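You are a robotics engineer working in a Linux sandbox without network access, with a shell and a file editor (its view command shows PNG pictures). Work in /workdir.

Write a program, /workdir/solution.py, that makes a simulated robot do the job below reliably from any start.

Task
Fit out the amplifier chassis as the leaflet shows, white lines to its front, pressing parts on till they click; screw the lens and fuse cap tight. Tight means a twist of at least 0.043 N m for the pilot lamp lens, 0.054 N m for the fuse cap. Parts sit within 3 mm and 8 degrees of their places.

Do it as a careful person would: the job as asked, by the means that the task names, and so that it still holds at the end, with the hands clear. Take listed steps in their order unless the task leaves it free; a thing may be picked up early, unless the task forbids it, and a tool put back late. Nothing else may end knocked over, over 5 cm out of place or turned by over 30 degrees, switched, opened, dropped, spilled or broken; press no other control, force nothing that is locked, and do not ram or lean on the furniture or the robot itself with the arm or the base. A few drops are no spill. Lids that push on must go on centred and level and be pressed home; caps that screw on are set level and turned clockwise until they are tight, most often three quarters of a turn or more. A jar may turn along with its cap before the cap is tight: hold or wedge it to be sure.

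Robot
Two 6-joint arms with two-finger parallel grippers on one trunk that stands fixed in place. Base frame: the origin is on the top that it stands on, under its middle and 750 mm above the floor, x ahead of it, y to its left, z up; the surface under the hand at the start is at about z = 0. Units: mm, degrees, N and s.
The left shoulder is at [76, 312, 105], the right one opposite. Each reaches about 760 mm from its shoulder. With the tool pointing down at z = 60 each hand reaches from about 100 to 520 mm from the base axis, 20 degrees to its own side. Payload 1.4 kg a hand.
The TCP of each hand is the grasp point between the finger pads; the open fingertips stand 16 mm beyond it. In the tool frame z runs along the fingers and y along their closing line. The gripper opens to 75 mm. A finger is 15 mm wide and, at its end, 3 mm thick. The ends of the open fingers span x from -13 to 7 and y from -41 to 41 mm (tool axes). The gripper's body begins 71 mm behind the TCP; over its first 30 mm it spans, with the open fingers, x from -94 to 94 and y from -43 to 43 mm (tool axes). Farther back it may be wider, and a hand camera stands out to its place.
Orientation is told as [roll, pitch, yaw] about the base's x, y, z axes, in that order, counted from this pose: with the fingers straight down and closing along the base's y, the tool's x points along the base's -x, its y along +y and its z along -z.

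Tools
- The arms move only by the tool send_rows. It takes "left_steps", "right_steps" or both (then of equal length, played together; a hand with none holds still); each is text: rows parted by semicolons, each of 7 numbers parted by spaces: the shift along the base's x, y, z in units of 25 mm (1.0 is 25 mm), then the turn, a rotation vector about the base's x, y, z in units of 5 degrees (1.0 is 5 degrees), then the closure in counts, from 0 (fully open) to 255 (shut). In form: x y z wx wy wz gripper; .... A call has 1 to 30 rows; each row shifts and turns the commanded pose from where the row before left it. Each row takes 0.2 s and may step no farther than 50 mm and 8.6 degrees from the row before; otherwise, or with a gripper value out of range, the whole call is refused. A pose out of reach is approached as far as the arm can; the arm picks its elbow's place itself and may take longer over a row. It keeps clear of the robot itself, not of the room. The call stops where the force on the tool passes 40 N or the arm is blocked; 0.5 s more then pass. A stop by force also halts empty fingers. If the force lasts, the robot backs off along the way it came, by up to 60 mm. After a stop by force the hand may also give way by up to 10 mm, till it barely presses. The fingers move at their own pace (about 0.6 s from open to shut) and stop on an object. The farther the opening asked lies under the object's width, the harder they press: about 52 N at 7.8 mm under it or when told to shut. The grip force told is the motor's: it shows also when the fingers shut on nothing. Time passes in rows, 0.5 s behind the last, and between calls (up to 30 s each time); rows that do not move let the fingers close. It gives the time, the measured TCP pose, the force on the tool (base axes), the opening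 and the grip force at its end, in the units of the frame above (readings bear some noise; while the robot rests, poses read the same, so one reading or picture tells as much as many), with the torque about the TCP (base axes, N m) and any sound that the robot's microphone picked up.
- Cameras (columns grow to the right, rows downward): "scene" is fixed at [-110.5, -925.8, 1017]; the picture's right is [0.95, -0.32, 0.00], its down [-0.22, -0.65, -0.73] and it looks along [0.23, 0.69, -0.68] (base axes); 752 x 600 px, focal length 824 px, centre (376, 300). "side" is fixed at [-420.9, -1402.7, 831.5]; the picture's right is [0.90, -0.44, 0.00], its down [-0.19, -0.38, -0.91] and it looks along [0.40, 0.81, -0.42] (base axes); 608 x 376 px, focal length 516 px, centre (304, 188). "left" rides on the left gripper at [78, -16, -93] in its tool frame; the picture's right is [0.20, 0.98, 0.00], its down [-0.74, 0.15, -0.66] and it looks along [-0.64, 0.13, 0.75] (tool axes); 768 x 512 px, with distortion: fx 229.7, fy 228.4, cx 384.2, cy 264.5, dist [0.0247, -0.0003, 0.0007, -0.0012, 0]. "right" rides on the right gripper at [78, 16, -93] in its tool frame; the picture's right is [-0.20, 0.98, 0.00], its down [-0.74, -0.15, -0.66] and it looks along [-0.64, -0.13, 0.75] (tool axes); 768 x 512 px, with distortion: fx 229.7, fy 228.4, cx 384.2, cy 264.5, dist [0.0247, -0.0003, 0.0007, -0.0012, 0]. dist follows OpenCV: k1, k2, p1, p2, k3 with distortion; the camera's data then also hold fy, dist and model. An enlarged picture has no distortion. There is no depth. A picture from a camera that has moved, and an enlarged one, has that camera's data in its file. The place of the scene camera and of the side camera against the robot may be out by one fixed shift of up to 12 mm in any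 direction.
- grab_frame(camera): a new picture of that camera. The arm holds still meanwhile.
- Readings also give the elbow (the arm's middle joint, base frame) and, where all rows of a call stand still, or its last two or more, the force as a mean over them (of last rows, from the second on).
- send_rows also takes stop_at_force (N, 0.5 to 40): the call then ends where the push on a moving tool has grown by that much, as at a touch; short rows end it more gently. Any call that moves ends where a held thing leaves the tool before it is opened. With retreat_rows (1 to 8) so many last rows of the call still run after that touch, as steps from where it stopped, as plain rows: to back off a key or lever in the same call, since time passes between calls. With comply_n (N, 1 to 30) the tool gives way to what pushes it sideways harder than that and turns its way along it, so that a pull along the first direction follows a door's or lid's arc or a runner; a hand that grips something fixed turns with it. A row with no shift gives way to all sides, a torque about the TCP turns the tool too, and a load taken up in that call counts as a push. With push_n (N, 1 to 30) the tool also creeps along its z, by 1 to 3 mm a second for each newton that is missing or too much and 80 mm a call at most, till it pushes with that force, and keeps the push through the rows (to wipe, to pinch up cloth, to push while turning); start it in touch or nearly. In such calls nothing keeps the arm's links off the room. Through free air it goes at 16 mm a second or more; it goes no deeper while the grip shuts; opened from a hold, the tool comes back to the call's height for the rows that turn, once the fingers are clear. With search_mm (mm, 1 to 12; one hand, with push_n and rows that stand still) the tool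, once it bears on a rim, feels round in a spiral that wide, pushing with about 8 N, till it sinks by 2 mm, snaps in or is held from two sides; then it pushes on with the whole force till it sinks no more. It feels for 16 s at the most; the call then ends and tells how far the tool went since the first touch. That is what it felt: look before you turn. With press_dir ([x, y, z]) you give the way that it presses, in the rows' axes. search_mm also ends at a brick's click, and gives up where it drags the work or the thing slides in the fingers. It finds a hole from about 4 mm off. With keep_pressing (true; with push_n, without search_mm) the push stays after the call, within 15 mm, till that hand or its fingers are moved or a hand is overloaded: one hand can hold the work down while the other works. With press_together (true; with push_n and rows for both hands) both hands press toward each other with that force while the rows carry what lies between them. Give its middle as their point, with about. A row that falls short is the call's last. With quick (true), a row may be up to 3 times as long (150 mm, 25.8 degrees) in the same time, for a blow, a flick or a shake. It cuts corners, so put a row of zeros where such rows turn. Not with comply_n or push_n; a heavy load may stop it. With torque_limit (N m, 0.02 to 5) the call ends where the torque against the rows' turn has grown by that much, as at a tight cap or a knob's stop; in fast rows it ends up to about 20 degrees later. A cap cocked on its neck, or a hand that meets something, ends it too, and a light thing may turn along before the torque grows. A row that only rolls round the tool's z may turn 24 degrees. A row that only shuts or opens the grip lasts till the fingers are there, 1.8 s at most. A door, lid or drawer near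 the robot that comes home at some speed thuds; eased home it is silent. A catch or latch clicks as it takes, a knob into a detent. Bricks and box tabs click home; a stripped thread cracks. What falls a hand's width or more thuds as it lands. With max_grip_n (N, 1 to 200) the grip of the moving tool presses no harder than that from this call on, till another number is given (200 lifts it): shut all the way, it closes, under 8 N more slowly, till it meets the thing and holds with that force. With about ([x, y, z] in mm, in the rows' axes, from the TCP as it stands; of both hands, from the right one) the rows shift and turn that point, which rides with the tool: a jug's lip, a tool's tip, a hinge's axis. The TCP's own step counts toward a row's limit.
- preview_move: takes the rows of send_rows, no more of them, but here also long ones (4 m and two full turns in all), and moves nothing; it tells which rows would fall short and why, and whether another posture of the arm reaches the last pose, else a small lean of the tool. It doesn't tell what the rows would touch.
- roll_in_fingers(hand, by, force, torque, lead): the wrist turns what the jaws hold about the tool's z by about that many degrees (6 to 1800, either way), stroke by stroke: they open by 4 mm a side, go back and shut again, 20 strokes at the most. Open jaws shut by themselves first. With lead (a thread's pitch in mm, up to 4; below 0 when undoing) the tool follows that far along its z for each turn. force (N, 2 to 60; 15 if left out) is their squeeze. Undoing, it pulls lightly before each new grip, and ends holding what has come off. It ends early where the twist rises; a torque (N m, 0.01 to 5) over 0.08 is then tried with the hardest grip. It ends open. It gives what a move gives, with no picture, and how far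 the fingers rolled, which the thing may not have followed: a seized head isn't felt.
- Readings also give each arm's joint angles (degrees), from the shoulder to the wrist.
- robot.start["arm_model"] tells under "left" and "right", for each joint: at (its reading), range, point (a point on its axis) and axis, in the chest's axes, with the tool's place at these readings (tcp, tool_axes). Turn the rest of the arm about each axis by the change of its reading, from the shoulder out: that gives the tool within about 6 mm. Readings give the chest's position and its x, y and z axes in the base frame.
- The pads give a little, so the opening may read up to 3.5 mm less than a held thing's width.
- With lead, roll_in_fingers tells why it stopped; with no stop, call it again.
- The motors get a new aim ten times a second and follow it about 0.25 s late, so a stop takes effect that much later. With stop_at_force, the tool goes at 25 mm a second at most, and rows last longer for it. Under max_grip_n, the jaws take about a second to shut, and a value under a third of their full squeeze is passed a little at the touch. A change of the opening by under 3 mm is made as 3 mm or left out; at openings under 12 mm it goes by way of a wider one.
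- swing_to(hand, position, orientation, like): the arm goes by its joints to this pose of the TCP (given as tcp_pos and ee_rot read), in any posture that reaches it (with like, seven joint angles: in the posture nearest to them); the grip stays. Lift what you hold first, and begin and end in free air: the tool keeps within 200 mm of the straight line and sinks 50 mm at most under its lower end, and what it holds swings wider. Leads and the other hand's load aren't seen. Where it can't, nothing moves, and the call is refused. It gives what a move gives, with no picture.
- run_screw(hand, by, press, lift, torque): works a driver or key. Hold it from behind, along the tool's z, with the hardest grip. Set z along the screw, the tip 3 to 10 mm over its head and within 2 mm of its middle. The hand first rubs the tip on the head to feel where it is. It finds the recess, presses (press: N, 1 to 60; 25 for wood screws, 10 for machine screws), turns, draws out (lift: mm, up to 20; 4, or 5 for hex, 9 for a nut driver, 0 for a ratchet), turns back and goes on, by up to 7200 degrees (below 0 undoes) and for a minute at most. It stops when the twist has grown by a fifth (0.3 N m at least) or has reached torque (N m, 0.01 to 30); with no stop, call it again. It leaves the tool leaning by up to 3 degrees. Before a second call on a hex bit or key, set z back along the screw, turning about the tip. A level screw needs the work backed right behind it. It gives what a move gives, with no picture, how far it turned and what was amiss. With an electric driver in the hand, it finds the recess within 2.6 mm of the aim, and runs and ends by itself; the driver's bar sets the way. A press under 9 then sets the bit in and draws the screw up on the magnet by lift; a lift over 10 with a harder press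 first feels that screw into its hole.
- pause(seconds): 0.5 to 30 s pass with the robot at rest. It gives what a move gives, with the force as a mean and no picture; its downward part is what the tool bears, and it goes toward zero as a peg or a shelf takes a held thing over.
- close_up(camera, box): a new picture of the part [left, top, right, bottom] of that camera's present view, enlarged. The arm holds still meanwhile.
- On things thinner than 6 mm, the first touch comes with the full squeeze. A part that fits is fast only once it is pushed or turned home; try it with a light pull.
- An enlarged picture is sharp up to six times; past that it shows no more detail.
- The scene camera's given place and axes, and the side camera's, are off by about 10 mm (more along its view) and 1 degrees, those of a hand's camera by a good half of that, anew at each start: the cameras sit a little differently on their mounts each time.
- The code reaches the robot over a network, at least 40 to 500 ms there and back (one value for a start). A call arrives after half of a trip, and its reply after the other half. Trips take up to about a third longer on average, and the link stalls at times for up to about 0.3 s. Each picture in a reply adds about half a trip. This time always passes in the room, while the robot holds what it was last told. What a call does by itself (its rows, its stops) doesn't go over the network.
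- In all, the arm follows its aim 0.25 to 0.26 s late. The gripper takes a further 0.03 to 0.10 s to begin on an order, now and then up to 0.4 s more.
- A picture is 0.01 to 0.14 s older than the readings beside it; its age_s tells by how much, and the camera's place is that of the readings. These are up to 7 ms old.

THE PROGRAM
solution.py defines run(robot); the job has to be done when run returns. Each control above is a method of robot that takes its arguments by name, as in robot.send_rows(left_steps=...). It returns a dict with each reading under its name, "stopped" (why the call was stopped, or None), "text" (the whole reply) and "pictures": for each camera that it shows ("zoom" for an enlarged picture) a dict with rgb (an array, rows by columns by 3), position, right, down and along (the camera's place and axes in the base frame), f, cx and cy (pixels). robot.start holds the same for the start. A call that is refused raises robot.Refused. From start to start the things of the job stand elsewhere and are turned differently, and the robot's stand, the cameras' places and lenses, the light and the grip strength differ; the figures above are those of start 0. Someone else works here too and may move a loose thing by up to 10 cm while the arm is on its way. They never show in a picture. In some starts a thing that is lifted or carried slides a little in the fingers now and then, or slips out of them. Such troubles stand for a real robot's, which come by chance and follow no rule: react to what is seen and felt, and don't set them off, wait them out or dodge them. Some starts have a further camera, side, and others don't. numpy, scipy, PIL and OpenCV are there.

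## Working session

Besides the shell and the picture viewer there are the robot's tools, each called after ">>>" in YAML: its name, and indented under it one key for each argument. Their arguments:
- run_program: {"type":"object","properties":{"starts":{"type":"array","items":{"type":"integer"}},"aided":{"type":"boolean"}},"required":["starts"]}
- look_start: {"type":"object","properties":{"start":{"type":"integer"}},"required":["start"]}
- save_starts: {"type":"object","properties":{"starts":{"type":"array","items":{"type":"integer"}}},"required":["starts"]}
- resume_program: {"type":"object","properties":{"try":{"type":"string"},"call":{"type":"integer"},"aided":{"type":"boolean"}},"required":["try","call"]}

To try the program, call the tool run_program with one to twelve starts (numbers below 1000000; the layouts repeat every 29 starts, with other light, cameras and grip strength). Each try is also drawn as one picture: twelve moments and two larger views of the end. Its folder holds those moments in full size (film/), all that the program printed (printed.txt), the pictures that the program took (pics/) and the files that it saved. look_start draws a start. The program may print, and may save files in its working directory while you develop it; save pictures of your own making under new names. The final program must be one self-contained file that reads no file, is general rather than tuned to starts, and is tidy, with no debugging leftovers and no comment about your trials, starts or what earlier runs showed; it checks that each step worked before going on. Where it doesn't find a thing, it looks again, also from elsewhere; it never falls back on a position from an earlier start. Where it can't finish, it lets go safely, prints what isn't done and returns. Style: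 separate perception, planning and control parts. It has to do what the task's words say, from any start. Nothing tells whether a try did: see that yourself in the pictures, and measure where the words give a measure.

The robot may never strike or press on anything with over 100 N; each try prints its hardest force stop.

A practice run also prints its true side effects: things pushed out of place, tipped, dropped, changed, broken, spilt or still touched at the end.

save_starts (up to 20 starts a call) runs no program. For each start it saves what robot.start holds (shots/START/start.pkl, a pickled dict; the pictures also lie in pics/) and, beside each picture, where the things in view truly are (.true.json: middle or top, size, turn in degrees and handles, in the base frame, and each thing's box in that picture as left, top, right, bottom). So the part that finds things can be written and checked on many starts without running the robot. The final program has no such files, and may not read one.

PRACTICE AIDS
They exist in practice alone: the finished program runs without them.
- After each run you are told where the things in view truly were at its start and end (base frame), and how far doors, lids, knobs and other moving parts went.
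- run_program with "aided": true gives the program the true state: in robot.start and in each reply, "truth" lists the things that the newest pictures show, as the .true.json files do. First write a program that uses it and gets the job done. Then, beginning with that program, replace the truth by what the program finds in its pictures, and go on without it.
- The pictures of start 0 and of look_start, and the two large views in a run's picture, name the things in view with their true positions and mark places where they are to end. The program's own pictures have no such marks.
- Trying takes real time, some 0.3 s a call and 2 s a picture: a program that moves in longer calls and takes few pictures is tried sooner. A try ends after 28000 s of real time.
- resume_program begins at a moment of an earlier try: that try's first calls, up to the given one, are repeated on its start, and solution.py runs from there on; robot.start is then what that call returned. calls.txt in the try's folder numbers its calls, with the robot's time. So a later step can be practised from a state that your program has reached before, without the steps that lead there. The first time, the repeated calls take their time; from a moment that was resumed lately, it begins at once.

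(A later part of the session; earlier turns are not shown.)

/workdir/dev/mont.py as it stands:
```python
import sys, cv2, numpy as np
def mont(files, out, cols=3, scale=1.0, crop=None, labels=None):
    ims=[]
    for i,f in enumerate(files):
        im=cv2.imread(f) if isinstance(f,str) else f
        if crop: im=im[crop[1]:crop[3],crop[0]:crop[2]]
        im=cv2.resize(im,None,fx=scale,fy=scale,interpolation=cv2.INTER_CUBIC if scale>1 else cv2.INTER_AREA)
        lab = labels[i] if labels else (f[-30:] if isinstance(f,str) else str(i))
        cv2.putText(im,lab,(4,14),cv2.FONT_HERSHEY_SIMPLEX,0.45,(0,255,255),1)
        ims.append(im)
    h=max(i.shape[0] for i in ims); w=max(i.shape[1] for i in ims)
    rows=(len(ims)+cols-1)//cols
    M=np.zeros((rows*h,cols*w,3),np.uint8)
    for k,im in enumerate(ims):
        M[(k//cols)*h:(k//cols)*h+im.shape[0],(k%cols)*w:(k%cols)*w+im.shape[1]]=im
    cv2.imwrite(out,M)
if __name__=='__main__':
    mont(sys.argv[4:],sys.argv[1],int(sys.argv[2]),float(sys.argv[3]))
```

View /workdir/v/m1.png

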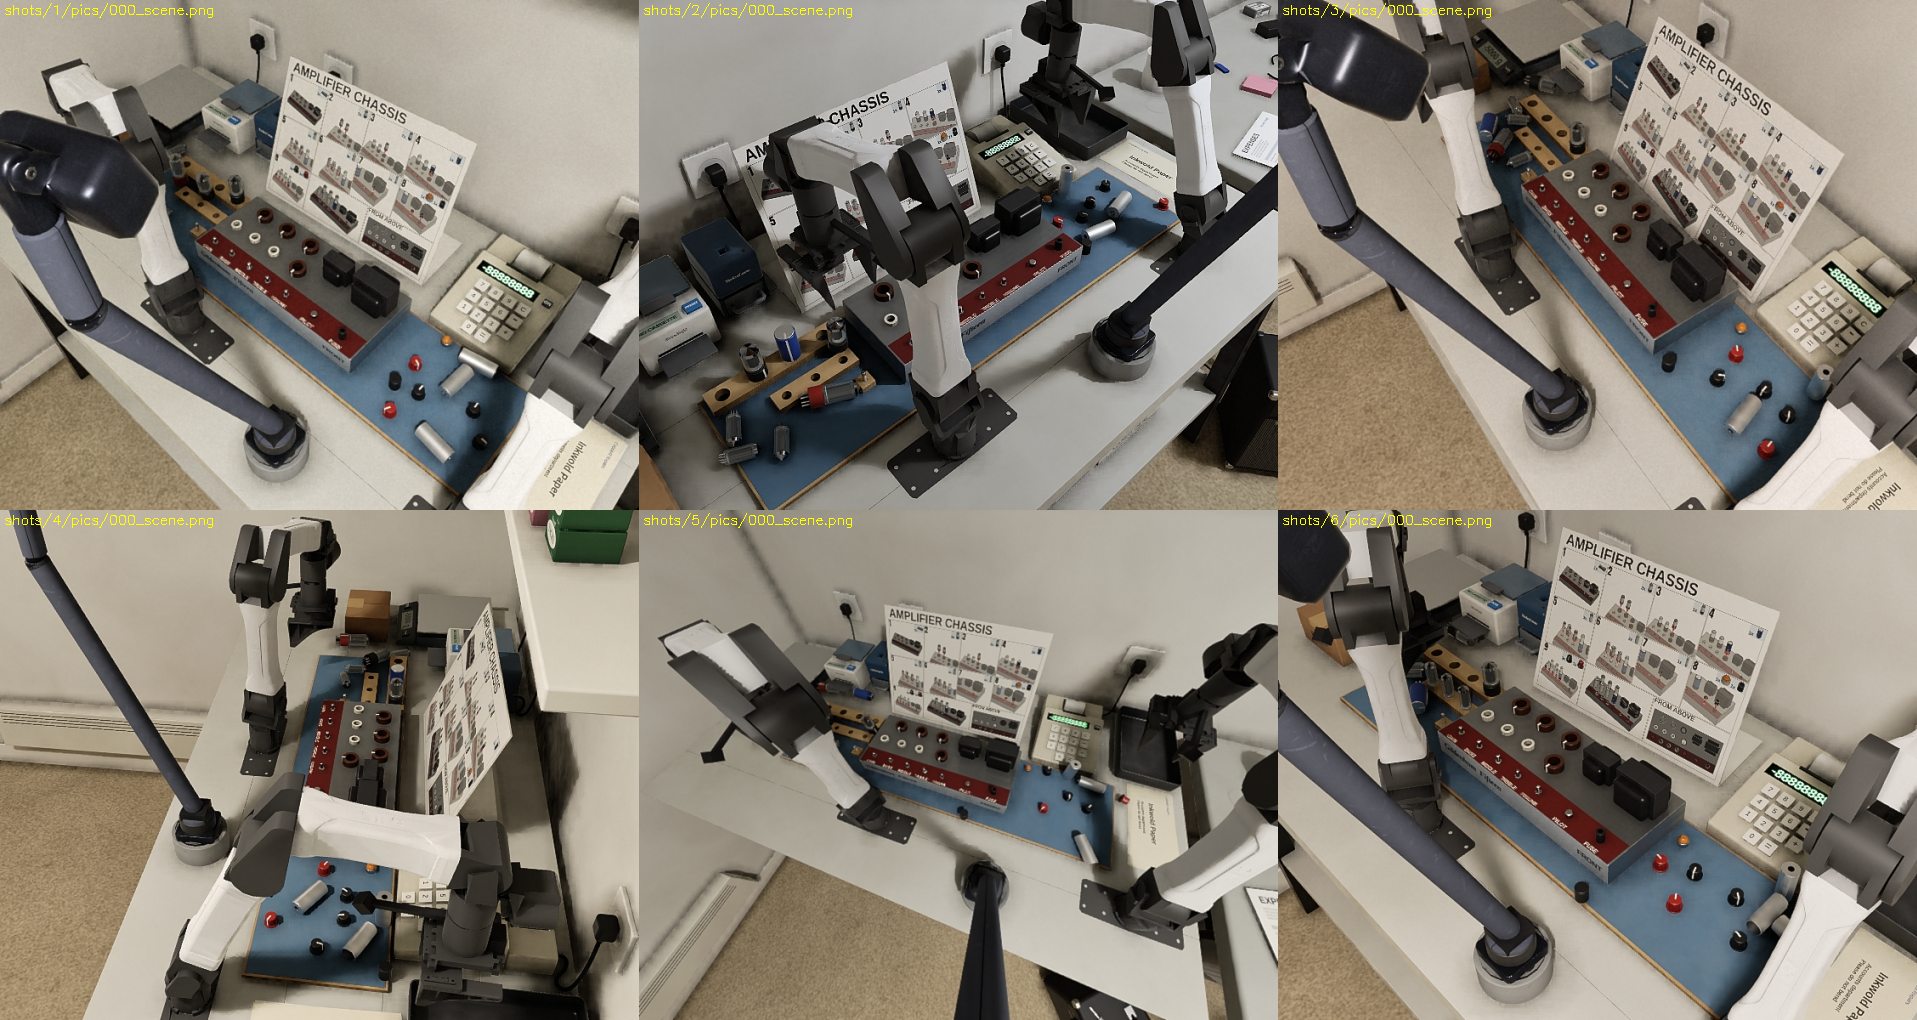

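>>> run_program:
  starts: [0]
  aided: true

```text
start 0: the program ran to its end; ended at 1 s after 4 calls; force stops 0; side effects: none; picture: runs/003_start0/film.png
truly, at the start (base frame, mm): mains fuse middle [217.0, 347.0, 25.0], turned -90.0 degrees; power tube middle [416.0, 348.0, 16.0], turned -5.0 degrees; power tube middle [417.0, 586.0, 16.0], turned -165.0 degrees; rectifier tube middle [275.0, 530.0, 25.0], turned 125.0 degrees; filter capacitor middle [216.0, 414.0, 25.0], turned 41.0 degrees; preamp tube middle [270.0, 452.0, 42.0], turned -90.0 degrees; preamp tube middle [206.0, 528.0, 19.0], turned -173.0 degrees; preamp tube middle [216.0, 473.0, 19.0], turned -31.0 degrees; tube shield middle [227.0, -267.0, 21.0], turned -52.0 degrees; tube shield middle [339.0, -287.0, 41.0], turned -90.0 degrees; tube shield middle [339.0, -339.0, 41.0], turned -90.0 degrees; fuse cap middle [166.0, -270.0, 22.0], turned 172.0 degrees; pilot lamp lens middle [232.0, -184.0, 17.0], turned 0.0 degrees; amplifier knob middle [327.0, -145.0, 18.0], turned -45.0 degrees; amplifier knob middle [329.0, -224.0, 18.0], turned -97.0 degrees; amplifier knob middle [276.0, -243.0, 18.0], turned -80.0 degrees
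truly, at the end (base frame, mm): mains fuse middle [217.0, 347.0, 25.0], turned -90.0 degrees; power tube middle [416.0, 348.0, 16.0], turned -5.0 degrees; power tube middle [417.0, 586.0, 16.0], turned -165.0 degrees; rectifier tube middle [275.0, 530.0, 25.0], turned 125.0 degrees; filter capacitor middle [216.0, 414.0, 25.0], turned 41.0 degrees; preamp tube middle [270.0, 452.0, 42.0], turned -90.0 degrees; preamp tube middle [206.0, 528.0, 19.0], turned -173.0 degrees; preamp tube middle [216.0, 473.0, 19.0], turned -31.0 degrees; tube shield middle [227.0, -267.0, 21.0], turned -52.0 degrees; tube shield middle [339.0, -287.0, 41.0], turned -90.0 degrees; tube shield middle [339.0, -339.0, 41.0], turned -90.0 degrees; fuse cap middle [166.0, -270.0, 22.0], turned 172.0 degrees; pilot lamp lens middle [232.0, -184.0, 17.0], turned 0.0 degrees; amplifier knob middle [327.0, -145.0, 18.0], turned -45.0 degrees; amplifier knob middle [329.0, -224.0, 18.0], turned -97.0 degrees; amplifier knob middle [276.0, -243.0, 18.0], turned -80.0 degrees
.0, 16.0], 'size': [32.0, 32.0, 77.0], 'yaw': -5.0, 'tilt': 93, 'foot_top_z': [-9.0, 40.0]}, {'name': 'power tube', 'centre': [417.0, 586.0, 16.0], 'size': [32.0, 32.0, 77.0], 'yaw': -165.0, 'tilt': 93, 'foot_top_z': [-9.0, 40.0]}, {'name': 'rectifier tube', 'centre': [275.0, 530.0, 25.0], 'size': [32.0, 32.0, 87.0], 'yaw': 125.0, 'tilt': 92, 'foot_top_z': [7.0, 42.0]}, {'name': 'filter capacitor', 'centre': [216.0, 414.0, 25.0], 'size': [32.0, 32.0, 68.0], 'yaw': 41.0, 'tilt': 90, 'foot_top_z': [9.0, 41.0]}, {'name': 'preamp tube', 'centre': [270.0, 452.0, 42.0], 'size': [20.0, 20.0, 56.0], 'yaw': -90.0, 'tilt': 0, 'foot_top_z': [14.0, 70.0]}, {'name': 'preamp tube', 'centre': [206.0, 528.0, 19.0], 'size': [20.0, 20.0, 56.0],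 'yaw': -173.0, 'tilt': 90, 'foot_top_z': [9.0, 29.0]}, {'name': 'preamp tube', 'centre': [216.0, 473.0, 19.0], 'size': [20.0, 20.0, 56.0], 'yaw': -31.0, 'tilt': 90, 'foot_top_z': [9.0, 29.0]}, {'name': 'tube shield', 'centre': [227.0, -267.0, 21.0], 'size': [26.0, 25.0, 63.0], 'yaw': -52.0, 'tilt': 90, 'foot_top_z': [9.0, 34.0]}, {'name': 'tube shield', 'centre': [339.0, -287.0, 41.0], 'size': [26.0, 25.0, 63.0], 'yaw': -90.0, 'tilt': 0, 'foot_top_z': [9.0, 72.0]}, {'name': 'tube shield', 'centre': [339.0, -339.0, 41.0], 'size': [26.0, 25.0, 63.0], 'yaw': -90.0, 'tilt': 0, 'foot_top_z': [9.0, 72.0]}, {'name': 'fuse cap', 'centre': [166.0, -270.0, 22.0], 'size': [21.0, 21.0, 25.0], 'yaw': 172.0, 'tilt': 0, 'foot_top_z': [9.0, 34.0]}, {'name': 'pilot lamp lens', 'centre': [232.0, -184.0, 17.0], 'size': [19.0, 18.0, 15.0], 'yaw': 0.0, 'tilt': 0, 'foot_top_z': [9.0, 24.0]}, {'name': 'amplifier knob', 'centre': [327.0, -145.0, 18.0], 'size': [24.0, 23.0, 18.0], 'yaw': -45.0, 'tilt': 0, 'foot_top_z': [9.0, 27.0]}, {'name': 'amplifier knob', 'centre': [329.0, -224.0, 18.0], 'size': [24.0, 23.0, 18.0], 'yaw': -97.0, 'tilt': 0, 'foot_top_z': [9.0, 27.0]}, {'name': 'amplifier knob', 'centre': [276.0, -243.0, 18.0], 'size': [24.0, 23.0, 18.0], 'yaw': -80.0, 'tilt': 0, 'foot_top_z': [9.0, 27.0]}]
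['Refused', '__class__', '__delattr__', '__dict__', '__dir__', '__doc__', '__eq__', '__firstlineno__', '__format__', '__ge__', '__getattr__', '__getattribute__', '__getstate__', '__gt__', '__hash__', '__init__', '__init_subclass__', '__le__', '__lt__', '__module__', '__ne__', '__new__', '__reduce__', '__reduce_ex__', '__repr__', '__setattr__', '__sizeof__', '__static_attributes__', '__str__', '__subclasshook__', '__weakref__', '_answer', '_n', 'start']
```

```bash
cd /workdir; ls -R runs | head -40; cat runs/003_start0/calls.txt; head -c 1500 runs/003_start0/printed.txt
cat > solution.py <<'E'
def run(robot):
    r=robot.close_up(camera="scene", box=[290,10,600,330])
    for b in ([300,40,420,160],[400,70,520,190],[480,100,600,220],[290,120,410,240],[370,140,490,260],[450,170,570,290],[350,190,470,310],[420,210,540,330],[170,190,330,350],[300,280,480,450]):
        r=robot.close_up(camera="scene", box=b)
    print({k:(v if k!='rgb' else v.shape) for k,v in r['pictures']['zoom'].items()})
E
```

```text
runs:
003_start0

runs/003_start0:
calls.txt
film
film.png
pics
printed.txt
solution.py

runs/003_start0/film:
00_0s.png
01_0s.png
02_0s.png
03_0s.png
04_0s.png
05_0s.png
06_1s.png
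07_1s.png
08_1s.png
09_1s.png
10_1s.png
11_1s.png

runs/003_start0/pics:
000_left.json
000_left.png
000_right.json
000_right.png
000_scene.json
000_scene.png
000_side.json
000_side.png
001_zoom.json
001_zoom.png
002_zoom.json
002_zoom.png
003_zoom.json
003_zoom.png
1 0.1 s close_up
2 0.2 s close_up
3 0.4 s close_up
4 0.5 s close_up
2.14 times; it has an f, cx and cy of its own
{'position': array([-110.5, -925.8, 1017. ]), 'right': array([ 0.9477, -0.3193,  0.    ]), 'down': array([-0.2178, -0.6465, -0.7311]), 'along': array([ 0.2334,  0.6928, -0.6823]), 'f': 2472.7, 'cx': 424.0, 'cy': 300.0, 'age_s': 0.115, 'rgb': (600, 752, 3)}
[{'name': 'mains fuse', 'centre': [217.0, 347.0, 25.0], 'size': [6.0, 6.0, 32.0], 'yaw': -90.0, 'tilt': 0, 'foot_top_z': [9.0, 41.0]}, {'name': 'power tube', 'centre': [416.0, 348.0, 16.0], 'size': [32.0, 32.0, 77.0], 'yaw': -5.0, 'tilt': 93, 'foot_top_z': [-9.0, 40.0]}, {'name': 'power tube', 'centre': [417.0, 586.0, 16.0], 'size': [32.0, 32.0, 77.0], 'yaw': -165.0, 'tilt': 93, 'foot_top_z': [-9.0, 40.0]}, {'name': 'rectifier tube', 'centre': [275.0, 530.0, 25.0], 'size': [32.0, 32.0, 87.0], 'yaw': 125.0, 'tilt': 92, 'foot_top_z': [7.0, 42.0]}, {'name': 'filter capacitor', 'centre': [216.0, 414.0, 25.0], 'size': [32.0, 32.0, 68.0], 'yaw': 41.0, 'tilt': 90, 'foot_top_z': [9.0, 41.0]}, {'name': 'preamp tube', 'centre': [270.0, 452.0, 42.0], 'size': [20.0, 20.0, 56.0], 'yaw': -90.0, 'tilt': 0, 'foot_top_z': [14.0, 70.0]}, {'name': 'preamp tube', 'centre': [206.0, 528.0, 19.0], 'size': [20.0, 20.0, 56.0], 'yaw': -173.0, 'tilt': 90, 'foot_top_z': [9.0, 29.0]}, {'name': 'preamp tube', 'centre': [216.0, 473.0, 19.0], 'size': [20.0, 20.0, 56.0], 'yaw': -31.0, 'tilt': 90, 'foot_top_z': [9.0, 29.0]}, {'name': 'tube shield', 'centre': [227.0, -267.0, 21.0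], 'size': [26.0, 25.0, 63.0], 'ya
```

>>> run_program:
  starts: [6]

```text
start 6: the program ran to its end; ended at 3 s after 11 calls; force stops 0; side effects: none; picture: runs/004_start6/film.png
truly, at the start (base frame, mm): mains fuse middle [217.0, 447.0, 25.0], turned -90.0 degrees; power tube middle [413.0, 653.0, 15.0], turned 18.0 degrees; power tube middle [331.0, 451.0, 51.0], turned -120.0 degrees; rectifier tube middle [252.0, 623.0, 25.0], turned -41.0 degrees; filter capacitor middle [225.0, 537.0, 25.0], turned -17.0 degrees; preamp tube middle [270.0, 552.0, 42.0], turned -90.0 degrees; preamp tube middle [270.0, 502.0, 42.0], turned -90.0 degrees; preamp tube middle [270.0, 452.0, 42.0], turned -90.0 degrees; tube shield middle [290.0, -192.0, 21.0], turned 89.0 degrees; tube shield middle [339.0, -187.0, 41.0], turned -90.0 degrees; tube shield middle [284.0, -241.0, 21.0], turned -12.0 degrees; fuse cap middle [136.0, 14.0, 22.0], turned -135.0 degrees; pilot lamp lens middle [312.0, -25.0, 17.0], turned -46.0 degrees; amplifier knob middle [256.0, -29.0, 18.0], turned 167.0 degrees; amplifier knob middle [279.0, -75.0, 18.0], turned -71.0 degrees; amplifier knob middle [286.0, -144.0, 18.0], turned -42.0 degrees
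truly, at the end (base frame, mm): mains fuse middle [217.0, 447.0, 25.0], turned -90.0 degrees; power tube middle [413.0, 653.0, 15.0], turned 18.0 degrees; power tube middle [331.0, 451.0, 51.0], turned -120.0 degrees; rectifier tube middle [252.0, 623.0, 25.0], turned -41.0 degrees; filter capacitor middle [225.0, 537.0, 25.0], turned -17.0 degrees; preamp tube middle [270.0, 552.0, 42.0], turned -90.0 degrees; preamp tube middle [270.0, 502.0, 42.0], turned -90.0 degrees; preamp tube middle [270.0, 452.0, 42.0], turned -90.0 degrees; tube shield middle [290.0, -192.0, 21.0], turned 89.0 degrees; tube shield middle [339.0, -187.0, 41.0], turned -90.0 degrees; tube shield middle [284.0, -241.0, 21.0], turned -12.0 degrees; fuse cap middle [136.0, 14.0, 22.0], turned -135.0 degrees; pilot lamp lens middle [312.0, -25.0, 17.0], turned -46.0 degrees; amplifier knob middle [256.0, -29.0, 18.0], turned 167.0 degrees; amplifier knob middle [279.0, -75.0, 18.0], turned -71.0 degrees; amplifier knob middle [286.0, -144.0, 18.0], turned -42.0 degrees
{'position': array([-259.4, -414.5,  838.2]), 'right': array([ 0.707 , -0.7072,  0.    ]), 'down': array([-0.493 , -0.4929, -0.717 ]), 'along': array([ 0.507 ,  0.5069, -0.6971]), 'f': 2909.1, 'cx': 326.6, 'cy': 70.6, 'age_s': 0.1, 'rgb': (600, 752, 3)}
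```

```bash
cd /workdir; ls runs/004_start6/pics; python3 dev/mont.py v/m1.png 2 1.0 runs/004_start6/pics/00{2,3,4,5}_zoom.png;  python3 dev/mont.py v/m2.png 2 1.0 runs/004_start6/pics/00{6,7,8,9}_zoom.png
```

```text
000_left.json
000_left.png
000_right.json
000_right.png
000_scene.json
000_scene.png
000_side.json
000_side.png
001_zoom.json
001_zoom.png
002_zoom.json
002_zoom.png
003_zoom.json
003_zoom.png
004_zoom.json
004_zoom.png
005_zoom.json
005_zoom.png
006_zoom.json
006_zoom.png
007_zoom.json
007_zoom.png
008_zoom.json
008_zoom.png
009_zoom.json
009_zoom.png
010_zoom.json
010_zoom.png
011_zoom.json
011_zoom.png
```

View /workdir/v/m1.png

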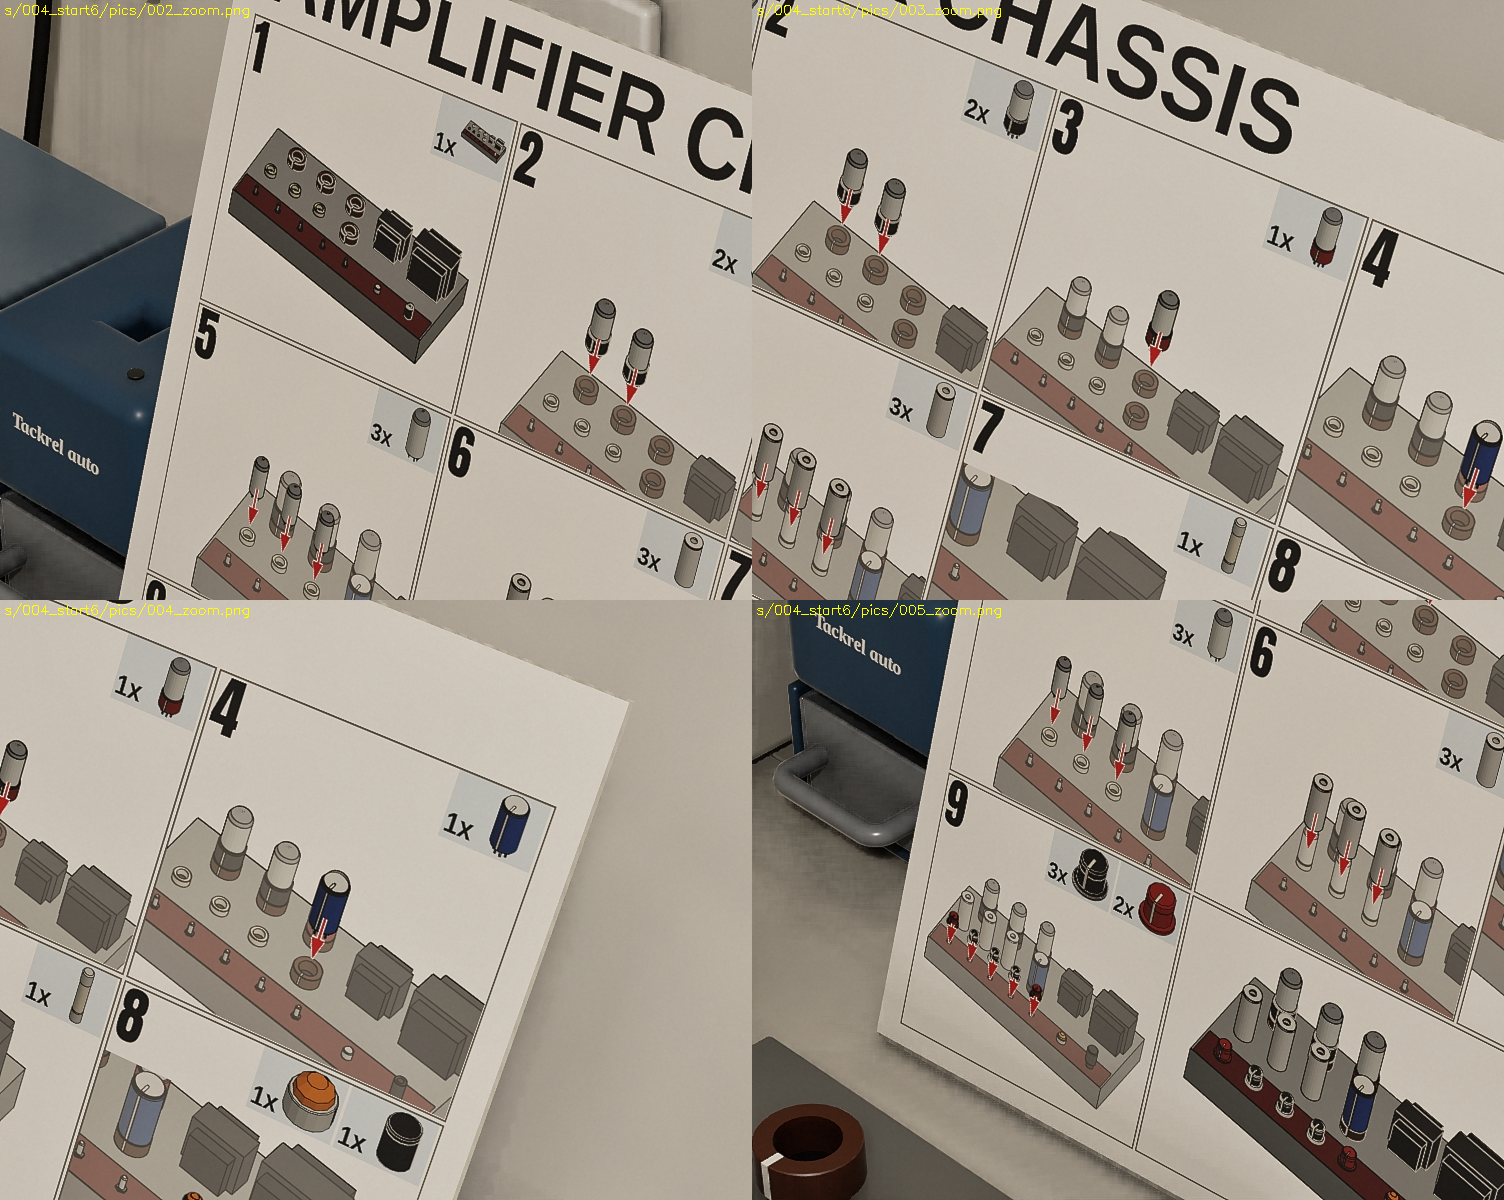

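View /workdir/v/m2.png

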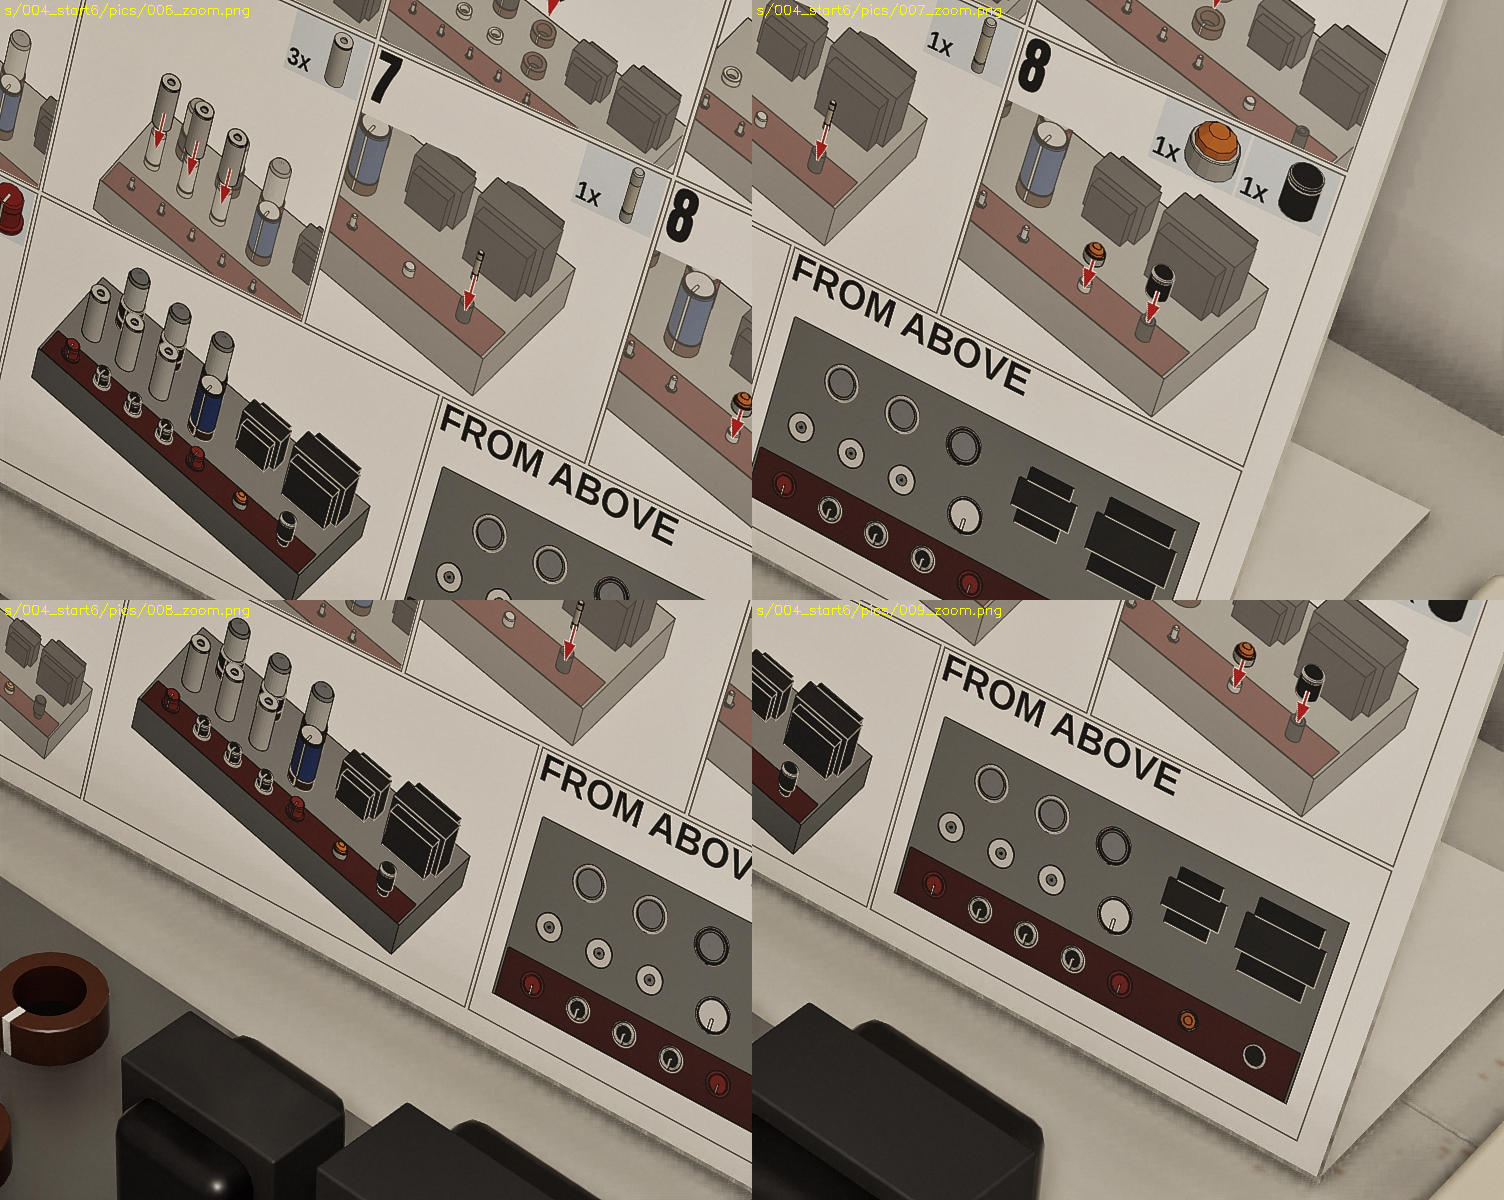

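```bash
cd /workdir; python3 dev/mont.py v/m1.png 2 1.0 runs/004_start6/pics/01{0,1}_zoom.png runs/003_start0/pics/00{3,4}_zoom.png
python3 - <<'E'
import json,glob,pickle
import numpy as np
for s in range(0,29):
    d=json.load(open(f'/workdir/shots/{s}/pics/000_scene.true.json'))
    seen={}
    for f in glob.glob(f'/workdir/shots/{s}/pics/*.true.json'):
        for t in json.load(open(f))['things']:
            seen[(t['name'],tuple(t['centre']))]=t
    st=pickle.load(open(f'/workdir/shots/{s}/start.pkl','rb'))
    print('---',s,list(st['pictures']),st['left_tcp_pos'],st['right_tcp_pos'],st['pictures']['scene']['position'],st['pictures']['scene']['f'], st['chest position'])
    print('   ',' '.join(f"{k[0].split()[0][:3]+k[0].split()[-1][:1]}({t['centre'][0]:.0f},{t['centre'][1]:.0f},{t['centre'][2]:.0f}|{t['tilt']})" for k,t in sorted(seen.items())))
E
```

```text
--- 0 ['scene', 'right', 'left', 'side'] [256.8, 482.3, 119.2] [395.9, -297.1, 122.1] [-110.5 -925.8 1017. ] 824.2 [0.1, 0.1, 105.1]
    ampk(276,-243,18|0) ampk(327,-145,18|0) ampk(329,-224,18|0) filc(216,414,25|90) fusc(166,-270,22|0) maif(217,347,25|0) pill(232,-184,17|0) powt(416,348,16|93) powt(417,586,16|93) pret(206,528,19|90) pret(216,473,19|90) pret(270,452,42|0) rect(275,530,25|92) tubs(227,-267,21|90) tubs(339,-339,41|0) tubs(339,-287,41|0)
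--- 1 ['scene', 'right', 'left', 'side'] [78.8, 571.3, 128.8] [397.4, -297.1, 121.7] [-225.9 -318.1  919.5] 709.6 [-0.1, 0.1, 105.1]
    ampk(224,-108,18|0) ampk(258,-193,18|0) ampk(265,-71,18|0) filc(277,728,16|90) fusc(211,-68,22|0) maif(217,447,25|0) pill(339,-84,17|0) powt(295,509,49|6) powt(331,451,51|0) pret(196,553,19|90) pret(221,623,19|90) pret(355,695,10|90) rect(288,590,53|0) tubs(168,-179,21|90) tubs(280,-143,21|90) tubs(334,-151,21|90)
--- 2 ['scene', 'right', 'left', 'side'] [308.0, 297.3, 117.0] [397.2, -297.3, 121.1] [-289.8  602.5  828.7] 735.3 [-0.2, 0.2, 104.9]
    ampk(257,-197,18|0) ampk(276,-243,18|0) ampk(276,-147,18|0) filc(331,409,46|0) fusc(193,-134,22|0) maif(217,347,25|0) pill(339,-184,17|0) powt(296,342,49|6) powt(331,467,51|0) pret(208,496,19|90) pret(229,548,19|90) pret(271,538,19|90) rect(228,401,24|92) tubs(206,-186,21|90) tubs(231,-280,21|90) tubs(339,-235,41|0)
--- 3 ['scene', 'right', 'left', 'side'] [84.9, 641.5, 128.6] [397.8, -297.0, 119.9] [-178.4 -387.2  921.4] 779.7 [-0.1, -0.0, 104.9]
    ampk(231,-88,18|0) ampk(276,-143,18|0) ampk(282,-73,18|0) filc(220,614,25|90) fusc(184,-27,22|0) maif(216,446,25|8) pill(321,-41,17|0) powt(331,451,51|0) powt(388,678,16|93) pret(225,496,19|90) pret(282,601,19|90) pret(299,645,19|90) rect(211,551,25|92) tubs(219,-156,21|90) tubs(339,-187,41|0) tubs(351,-260,21|90)
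--- 4 ['scene', 'right', 'left', 'side'] [89.3, 570.8, 124.1] [397.7, -297.2, 121.5] [ 340.7 -866.7  967.2] 824.2 [0.0, 0.2, 105.2]
    ampk(231,-42,18|0) ampk(239,-201,18|0) ampk(276,-143,18|0) ampk(276,-95,18|0) filc(331,509,46|0) fusc(348,-235,22|0) pill(312,-29,17|0) powt(276,634,24|93) powt(331,451,51|0) pret(209,539,19|90) pret(230,588,19|90) pret(333,679,10|90) rect(210,726,16|92) tubs(215,-110,21|90) tubs(305,-186,21|90) tubs(339,-135,41|0)
--- 5 ['scene', 'right', 'left', 'side'] [98.5, 553.1, 130.7] [398.8, -297.7, 128.1] [-81.7  27.7 607.8] 290.4 [0.1, 0.1, 105.0]
    ampk(222,-89,18|0) ampk(257,-192,18|0) ampk(276,-143,18|0) ampk(333,-81,18|0) filc(428,552,16|90) fusc(138,93,22|0) pill(325,-29,17|0) powt(283,622,24|93) powt(296,441,49|6) pret(203,527,19|90) pret(221,646,19|90) pret(241,595,19|90) rect(420,685,15|92) tubs(152,-195,21|90) tubs(327,-195,21|90) tubs(339,-135,41|0)
--- 6 ['scene', 'right', 'left', 'side'] [169.4, 537.5, 122.1] [397.7, -297.4, 120.5] [-259.4 -414.5  838.2] 824.2 [0.0, 0.0, 105.3]
    ampk(256,-29,18|0) ampk(279,-75,18|0) ampk(286,-144,18|0) filc(225,537,25|90) fusc(136,14,22|0) maif(217,447,25|0) pill(312,-25,17|0) powt(331,451,51|0) powt(413,653,15|93) pret(270,452,42|0) pret(270,502,42|0) pret(270,552,42|0) rect(252,623,25|92) tubs(284,-241,21|90) tubs(290,-192,21|90) tubs(339,-187,41|0)
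--- 7 ['scene', 'right', 'left', 'side'] [305.0, 297.3, 138.5] [397.7, -296.9, 120.9] [-248.7 -768.4 1053.7] 824.2 [-0.1, 0.0, 105.1]
    ampk(244,-197,18|0) ampk(276,-293,18|0) ampk(318,-196,18|0) filc(246,488,25|90) fusc(169,-242,22|0) maif(217,297,25|0) pill(339,-234,17|0) powt(191,394,24|93) powt(331,301,51|0) pret(208,423,19|90) pret(212,334,19|90) pret(270,302,42|0) rect(331,475,56|0) tubs(207,-296,21|90) tubs(339,-337,41|0) tubs(339,-285,41|0)
--- 8 ['scene', 'right', 'left', 'side'] [304.9, 297.8, 135.8] [397.8, -297.3, 119.7] [ -91.8 -582.9  789.9] 706.4 [-0.1, -0.0, 104.9]
    ampk(272,-176,18|0) ampk(298,-258,18|0) ampk(334,-212,18|0) filc(331,409,46|0) fusc(208,-206,22|0) maif(217,347,25|0) pill(227,-126,17|0) powt(250,491,24|93) powt(331,351,51|0) pret(201,435,19|90) pret(231,401,19|90) pret(254,533,19|90) rect(329,615,16|92) tubs(228,-277,21|90) tubs(339,-339,41|0) tubs(339,-287,41|0)
--- 9 ['scene', 'right', 'left', 'side'] [395.4, 297.0, 136.8] [397.9, -297.0, 120.1] [-291.9 -299.4  863.1] 746.8 [-0.0, -0.2, 104.9]
    ampk(235,-156,18|0) ampk(250,-98,18|0) ampk(276,-143,18|0) ampk(276,-47,18|0) filc(272,604,25|90) fusc(155,-28,22|0) pill(339,-84,17|0) powt(223,648,25|93) powt(293,450,49|6) pret(210,587,19|90) pret(215,491,19|90) pret(381,419,10|90) rect(298,670,22|103) tubs(298,-250,21|90) tubs(339,-187,41|0) tubs(339,-135,41|0)
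--- 10 ['scene', 'right', 'left', 'side'] [257.9, 480.6, 125.1] [397.3, -296.8, 120.9] [ 358.7 -903.   978.4] 824.2 [-0.0, 0.1, 105.0]
    ampk(275,-326,18|0) ampk(275,-219,18|0) ampk(307,-139,18|0) ampk(320,-241,18|0) filc(229,399,25|90) maif(217,347,25|0) pill(339,-184,17|0) powt(284,613,16|93) powt(380,480,16|93) pret(236,512,19|90) pret(270,352,42|0) pret(287,507,19|90) rect(202,455,24|92) tubs(232,-259,21|90) tubs(339,-339,41|0) tubs(339,-287,41|0)
--- 11 ['scene', 'right', 'left', 'side'] [215.2, 515.1, 124.7] [397.4, -296.8, 121.8] [-79.6  16.8 606.8] 310.4 [0.1, -0.1, 105.2]
    ampk(225,-149,18|0) ampk(276,-193,18|0) ampk(276,-97,18|0) filc(331,459,46|0) fusc(217,-87,22|0) maif(217,397,25|0) pill(329,-79,17|0) powt(331,401,51|0) powt(331,517,51|0) pret(210,431,19|90) pret(231,577,19|90) pret(233,521,19|90) rect(281,585,25|92) tubs(182,-311,22|108) tubs(339,-237,41|0) tubs(339,-185,41|0)
--- 12 ['scene', 'right', 'left', 'side'] [178.2, 534.0, 129.6] [398.0, -297.6, 120.9] [  352.8 -1113.4  1291.3] 824.2 [0.1, 0.0, 105.1]
    ampk(232,-152,18|0) ampk(239,-101,18|0) ampk(276,-143,18|0) ampk(292,-33,18|0) filc(331,509,46|0) fusc(210,-222,22|0) maif(217,447,25|0) powt(331,451,51|0) powt(331,567,51|0) pret(223,642,19|90) pret(226,545,19|90) pret(238,499,19|90) rect(331,625,56|0) tubs(219,-268,20|100) tubs(339,-187,41|0) tubs(339,-135,41|0)
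--- 13 ['scene', 'right', 'left', 'side'] [395.0, 296.9, 113.5] [397.7, -297.3, 120.1] [-90.4  23.8 599.5] 349.4 [-0.0, -0.1, 104.9]
    ampk(257,-195,18|0) ampk(276,-143,18|0) ampk(276,-95,18|0) ampk(276,-47,18|0) filc(216,582,25|90) fusc(193,-223,22|0) pill(339,-84,17|0) powt(207,532,25|93) powt(231,722,16|93) pret(215,487,19|90) pret(270,502,42|0) pret(286,415,19|90) rect(273,623,25|92) tubs(339,-239,41|0) tubs(339,-187,41|0) tubs(339,-135,41|0)
--- 14 ['scene', 'right', 'left', 'side'] [196.4, 526.0, 115.4] [398.3, -296.3, 120.3] [-203.7 -425.8  815.6] 762.1 [-0.1, -0.1, 105.0]
    ampk(276,-193,18|0) ampk(276,-145,18|0) ampk(295,-91,18|0) filc(258,555,27|94) fusc(143,17,22|0) maif(217,397,25|0) pill(339,-134,17|0) powt(331,401,51|0) powt(331,517,51|0) pret(201,470,19|90) pret(209,557,19|90) pret(236,425,19|90) rect(331,575,56|0) tubs(181,-174,21|90) tubs(232,-276,21|90) tubs(339,-185,41|0)
--- 15 ['scene', 'right', 'left', 'side'] [397.8, 297.2, 117.0] [397.0, -297.2, 123.7] [-171.2  548.   883.5] 641.7 [-0.1, -0.1, 104.8]
    ampk(224,-179,18|0) ampk(225,-341,18|0) ampk(328,-183,18|0) filc(201,426,25|90) fusc(154,-199,22|0) maif(217,297,25|0) pill(339,-234,17|0) powt(226,477,25|93) powt(331,417,51|0) pret(270,302,42|0) pret(282,467,19|90) pret(296,364,19|90) rect(230,363,24|92) tubs(185,-289,21|90) tubs(283,-291,21|90) tubs(331,-364,21|90)
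--- 16 ['scene', 'right', 'left', 'side'] [251.8, 486.9, 125.8] [398.4, -296.8, 118.6] [ 315.4 -701.4  727.7] 598.5 [-0.0, 0.1, 105.0]
    ampk(225,-139,18|0) ampk(228,-291,18|0) ampk(276,-295,18|0) ampk(276,-195,18|0) filc(331,409,46|0) maif(217,347,25|0) pill(339,-184,17|0) powt(269,608,16|93) powt(331,351,51|0) pret(264,507,19|90) pret(270,452,42|0) pret(346,619,10|90) rect(207,454,25|92) tubs(215,-231,21|90) tubs(277,-241,21|90) tubs(339,-235,41|0)
--- 17 ['scene', 'right', 'left', 'side'] [305.0, 297.2, 135.4] [399.1, -297.3, 127.3] [-78.4  19.1 608.6] 352.2 [0.1, -0.1, 105.0]
    ampk(225,-243,18|0) ampk(239,-152,18|0) ampk(276,-195,18|0) filc(331,409,46|0) fusc(234,-352,22|0) maif(217,347,25|0) pill(339,-184,17|0) powt(247,627,15|93) powt(370,348,15|93) pret(228,407,19|90) pret(249,489,19|90) pret(270,452,42|0) rect(331,525,56|0) tubs(161,-137,21|90) tubs(339,-287,41|0) tubs(339,-235,41|0)
--- 18 ['scene', 'right', 'left', 'side'] [201.9, 518.1, 147.0] [398.2, -297.1, 119.5] [ 378.2 -663.4  682.5] 588.2 [-0.0, 0.1, 105.0]
    ampk(223,-229,18|0) ampk(228,-155,18|0) ampk(323,-88,18|0) filc(331,459,46|0) fusc(188,-131,22|0) maif(217,397,25|0) pill(263,-88,17|0) powt(254,574,25|93) powt(331,517,51|0) pret(207,435,19|90) pret(220,516,19|90) pret(309,397,37|44) rect(331,575,56|0) tubs(339,-237,41|0) tubs(339,-185,41|0) tubs(366,-307,18|100)
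--- 19 ['scene', 'right', 'left', 'side'] [385.6, 220.8, 138.3] [397.8, -297.1, 120.5] [ 417.4 -930.5  848.7] 824.2 [-0.0, 0.0, 105.0]
    ampk(220,-127,18|0) ampk(266,-114,18|0) ampk(276,-47,18|0) ampk(289,-189,18|0) filc(323,714,16|90) fusc(147,81,22|0) pill(328,-72,17|0) powt(209,491,25|93) powt(331,451,51|0) pret(260,584,19|90) pret(270,452,42|0) pret(293,614,19|90) rect(204,586,25|92) tubs(226,-199,21|90) tubs(325,-276,12|90) tubs(339,-135,41|0)
--- 20 ['scene', 'right', 'left', 'side'] [174.3, 535.4, 119.5] [395.7, -297.0, 123.3] [-104.  -399.5  943.3] 683.0 [-0.1, -0.1, 105.0]
    ampk(230,-107,18|0) ampk(267,-27,18|0) ampk(330,-195,18|0) filc(331,509,46|0) fusc(213,-62,22|0) maif(217,447,25|0) pill(309,-61,17|0) powt(331,451,51|0) powt(397,682,16|93) pret(236,587,19|90) pret(270,502,42|0) pret(275,636,19|90) rect(204,489,25|92) tubs(173,-250,21|90) tubs(222,-215,21|90) tubs(339,-135,41|0)
--- 21 ['scene', 'right', 'left', 'side'] [184.3, 531.6, 135.6] [398.2, -296.8, 131.6] [-133.3 -511.6  753. ] 706.2 [0.1, -0.1, 105.1]
    ampk(276,-47,18|0) ampk(296,-141,18|0) ampk(321,-37,18|0) filc(331,509,46|0) fusc(167,-107,22|0) maif(217,447,25|0) pill(339,-84,17|0) powt(331,451,51|0) powt(331,567,51|0) pret(221,554,19|90) pret(226,601,19|90) pret(270,502,42|0) rect(331,625,56|0) tubs(202,-249,21|90) tubs(225,-179,21|90) tubs(319,-221,21|90)
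--- 22 ['scene', 'right', 'left', 'side'] [180.8, 533.0, 134.1] [398.3, -297.1, 120.2] [-111.6 -338.3  949.5] 622.3 [0.1, -0.1, 104.9]
    ampk(223,-139,18|0) ampk(277,-118,18|0) ampk(330,-79,18|0) filc(331,509,46|0) fusc(157,-50,22|0) maif(216,446,25|8) pill(234,-82,17|0) powt(331,451,51|0) powt(379,601,15|93) pret(231,473,23|101) pret(231,588,19|90) pret(253,637,19|90) rect(212,524,25|92) tubs(193,-251,21|90) tubs(226,-203,21|90) tubs(339,-187,41|0)
--- 23 ['scene', 'right', 'left', 'side'] [222.4, 510.7, 117.6] [397.5, -297.3, 127.4] [ 317.9 -901.8 1029.6] 823.5 [-0.0, -0.1, 105.1]
    ampk(276,-145,18|0) ampk(305,-80,18|0) ampk(325,-183,18|0) filc(331,459,46|0) fusc(192,-194,22|0) maif(217,397,25|0) pill(339,-134,17|0) powt(219,499,25|93) powt(424,591,15|93) pret(212,449,19|90) pret(229,554,19|90) pret(326,403,37|20) rect(291,575,25|92) tubs(224,-245,21|90) tubs(339,-237,41|0) tubs(345,-308,21|90)
--- 24 ['scene', 'right', 'left', 'side'] [244.4, 489.4, 146.8] [397.1, -296.9, 121.1] [ 350.1 -851.3  996. ] 823.9 [-0.0, 0.1, 105.1]
    ampk(225,-277,18|0) ampk(276,-195,18|0) ampk(276,-147,18|0) filc(221,449,25|90) fusc(156,-206,22|0) maif(217,347,25|0) pill(339,-184,17|0) powt(331,351,51|0) powt(331,467,51|0) pret(206,503,19|90) pret(207,377,19|90) pret(262,524,19|90) rect(331,525,56|0) tubs(214,-228,21|90) tubs(329,-227,21|90) tubs(339,-287,41|0)
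--- 25 ['scene', 'right', 'left', 'side'] [304.9, 297.1, 134.6] [397.8, -296.9, 121.3] [-155.3  593.7 1007.6] 720.8 [-0.1, 0.2, 104.9]
    ampk(220,-294,18|0) ampk(331,-132,18|0) ampk(332,-187,18|0) filc(296,394,45|6) fusc(186,-181,22|0) maif(217,347,25|0) pill(262,-138,17|0) powt(290,509,24|93) powt(414,580,16|93) pret(222,405,19|90) pret(224,447,19|90) pret(270,352,42|0) rect(225,532,24|92) tubs(284,-344,21|90) tubs(331,-306,21|90) tubs(339,-235,41|0)
--- 26 ['scene', 'right', 'left', 'side'] [251.5, 485.3, 126.8] [397.9, -296.7, 120.5] [-146.2  646.   978.1] 724.4 [-0.0, -0.1, 105.1]
    ampk(276,-243,18|0) ampk(276,-195,18|0) ampk(276,-147,18|0) filc(331,409,46|0) fusc(190,-241,22|0) maif(217,347,25|0) pill(339,-184,17|0) powt(239,482,24|93) powt(331,351,51|0) pret(211,409,19|90) pret(276,534,19|90) pret(300,493,19|90) rect(388,594,15|92) tubs(207,-177,21|90) tubs(339,-287,41|0) tubs(339,-235,41|0)
--- 27 ['scene', 'right', 'left', 'side'] [305.7, 297.7, 127.1] [397.6, -297.4, 121.1] [ 433.7 -614.6  824.1] 612.3 [-0.0, -0.1, 105.1]
    ampk(246,-250,18|0) ampk(276,-293,18|0) ampk(295,-177,18|0) filc(200,435,25|90) fusc(186,-247,22|0) maif(217,297,25|0) pill(339,-234,17|0) powt(271,448,25|93) powt(331,301,51|0) pret(211,353,19|90) pret(270,302,42|0) pret(270,352,42|0) rect(401,428,15|92) tubs(191,-385,21|90) tubs(230,-308,21|90) tubs(339,-285,41|0)
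--- 28 ['scene', 'right', 'left', 'side'] [303.8, 297.9, 143.8] [397.8, -297.3, 120.8] [ 148.4 -668.   725.8] 601.8 [-0.2, -0.1, 105.0]
    ampk(276,-145,18|0) ampk(300,-190,18|0) ampk(320,-90,18|0) filc(331,459,46|0) fusc(189,-157,22|0) maif(217,397,25|0) pill(339,-134,17|0) powt(330,574,51|0) powt(331,401,51|0) pret(210,431,19|90) pret(270,402,42|0) pret(273,557,19|90) rect(218,506,25|92) tubs(290,-346,15|90) tubs(339,-237,41|0) tubs(339,-185,41|0)
```

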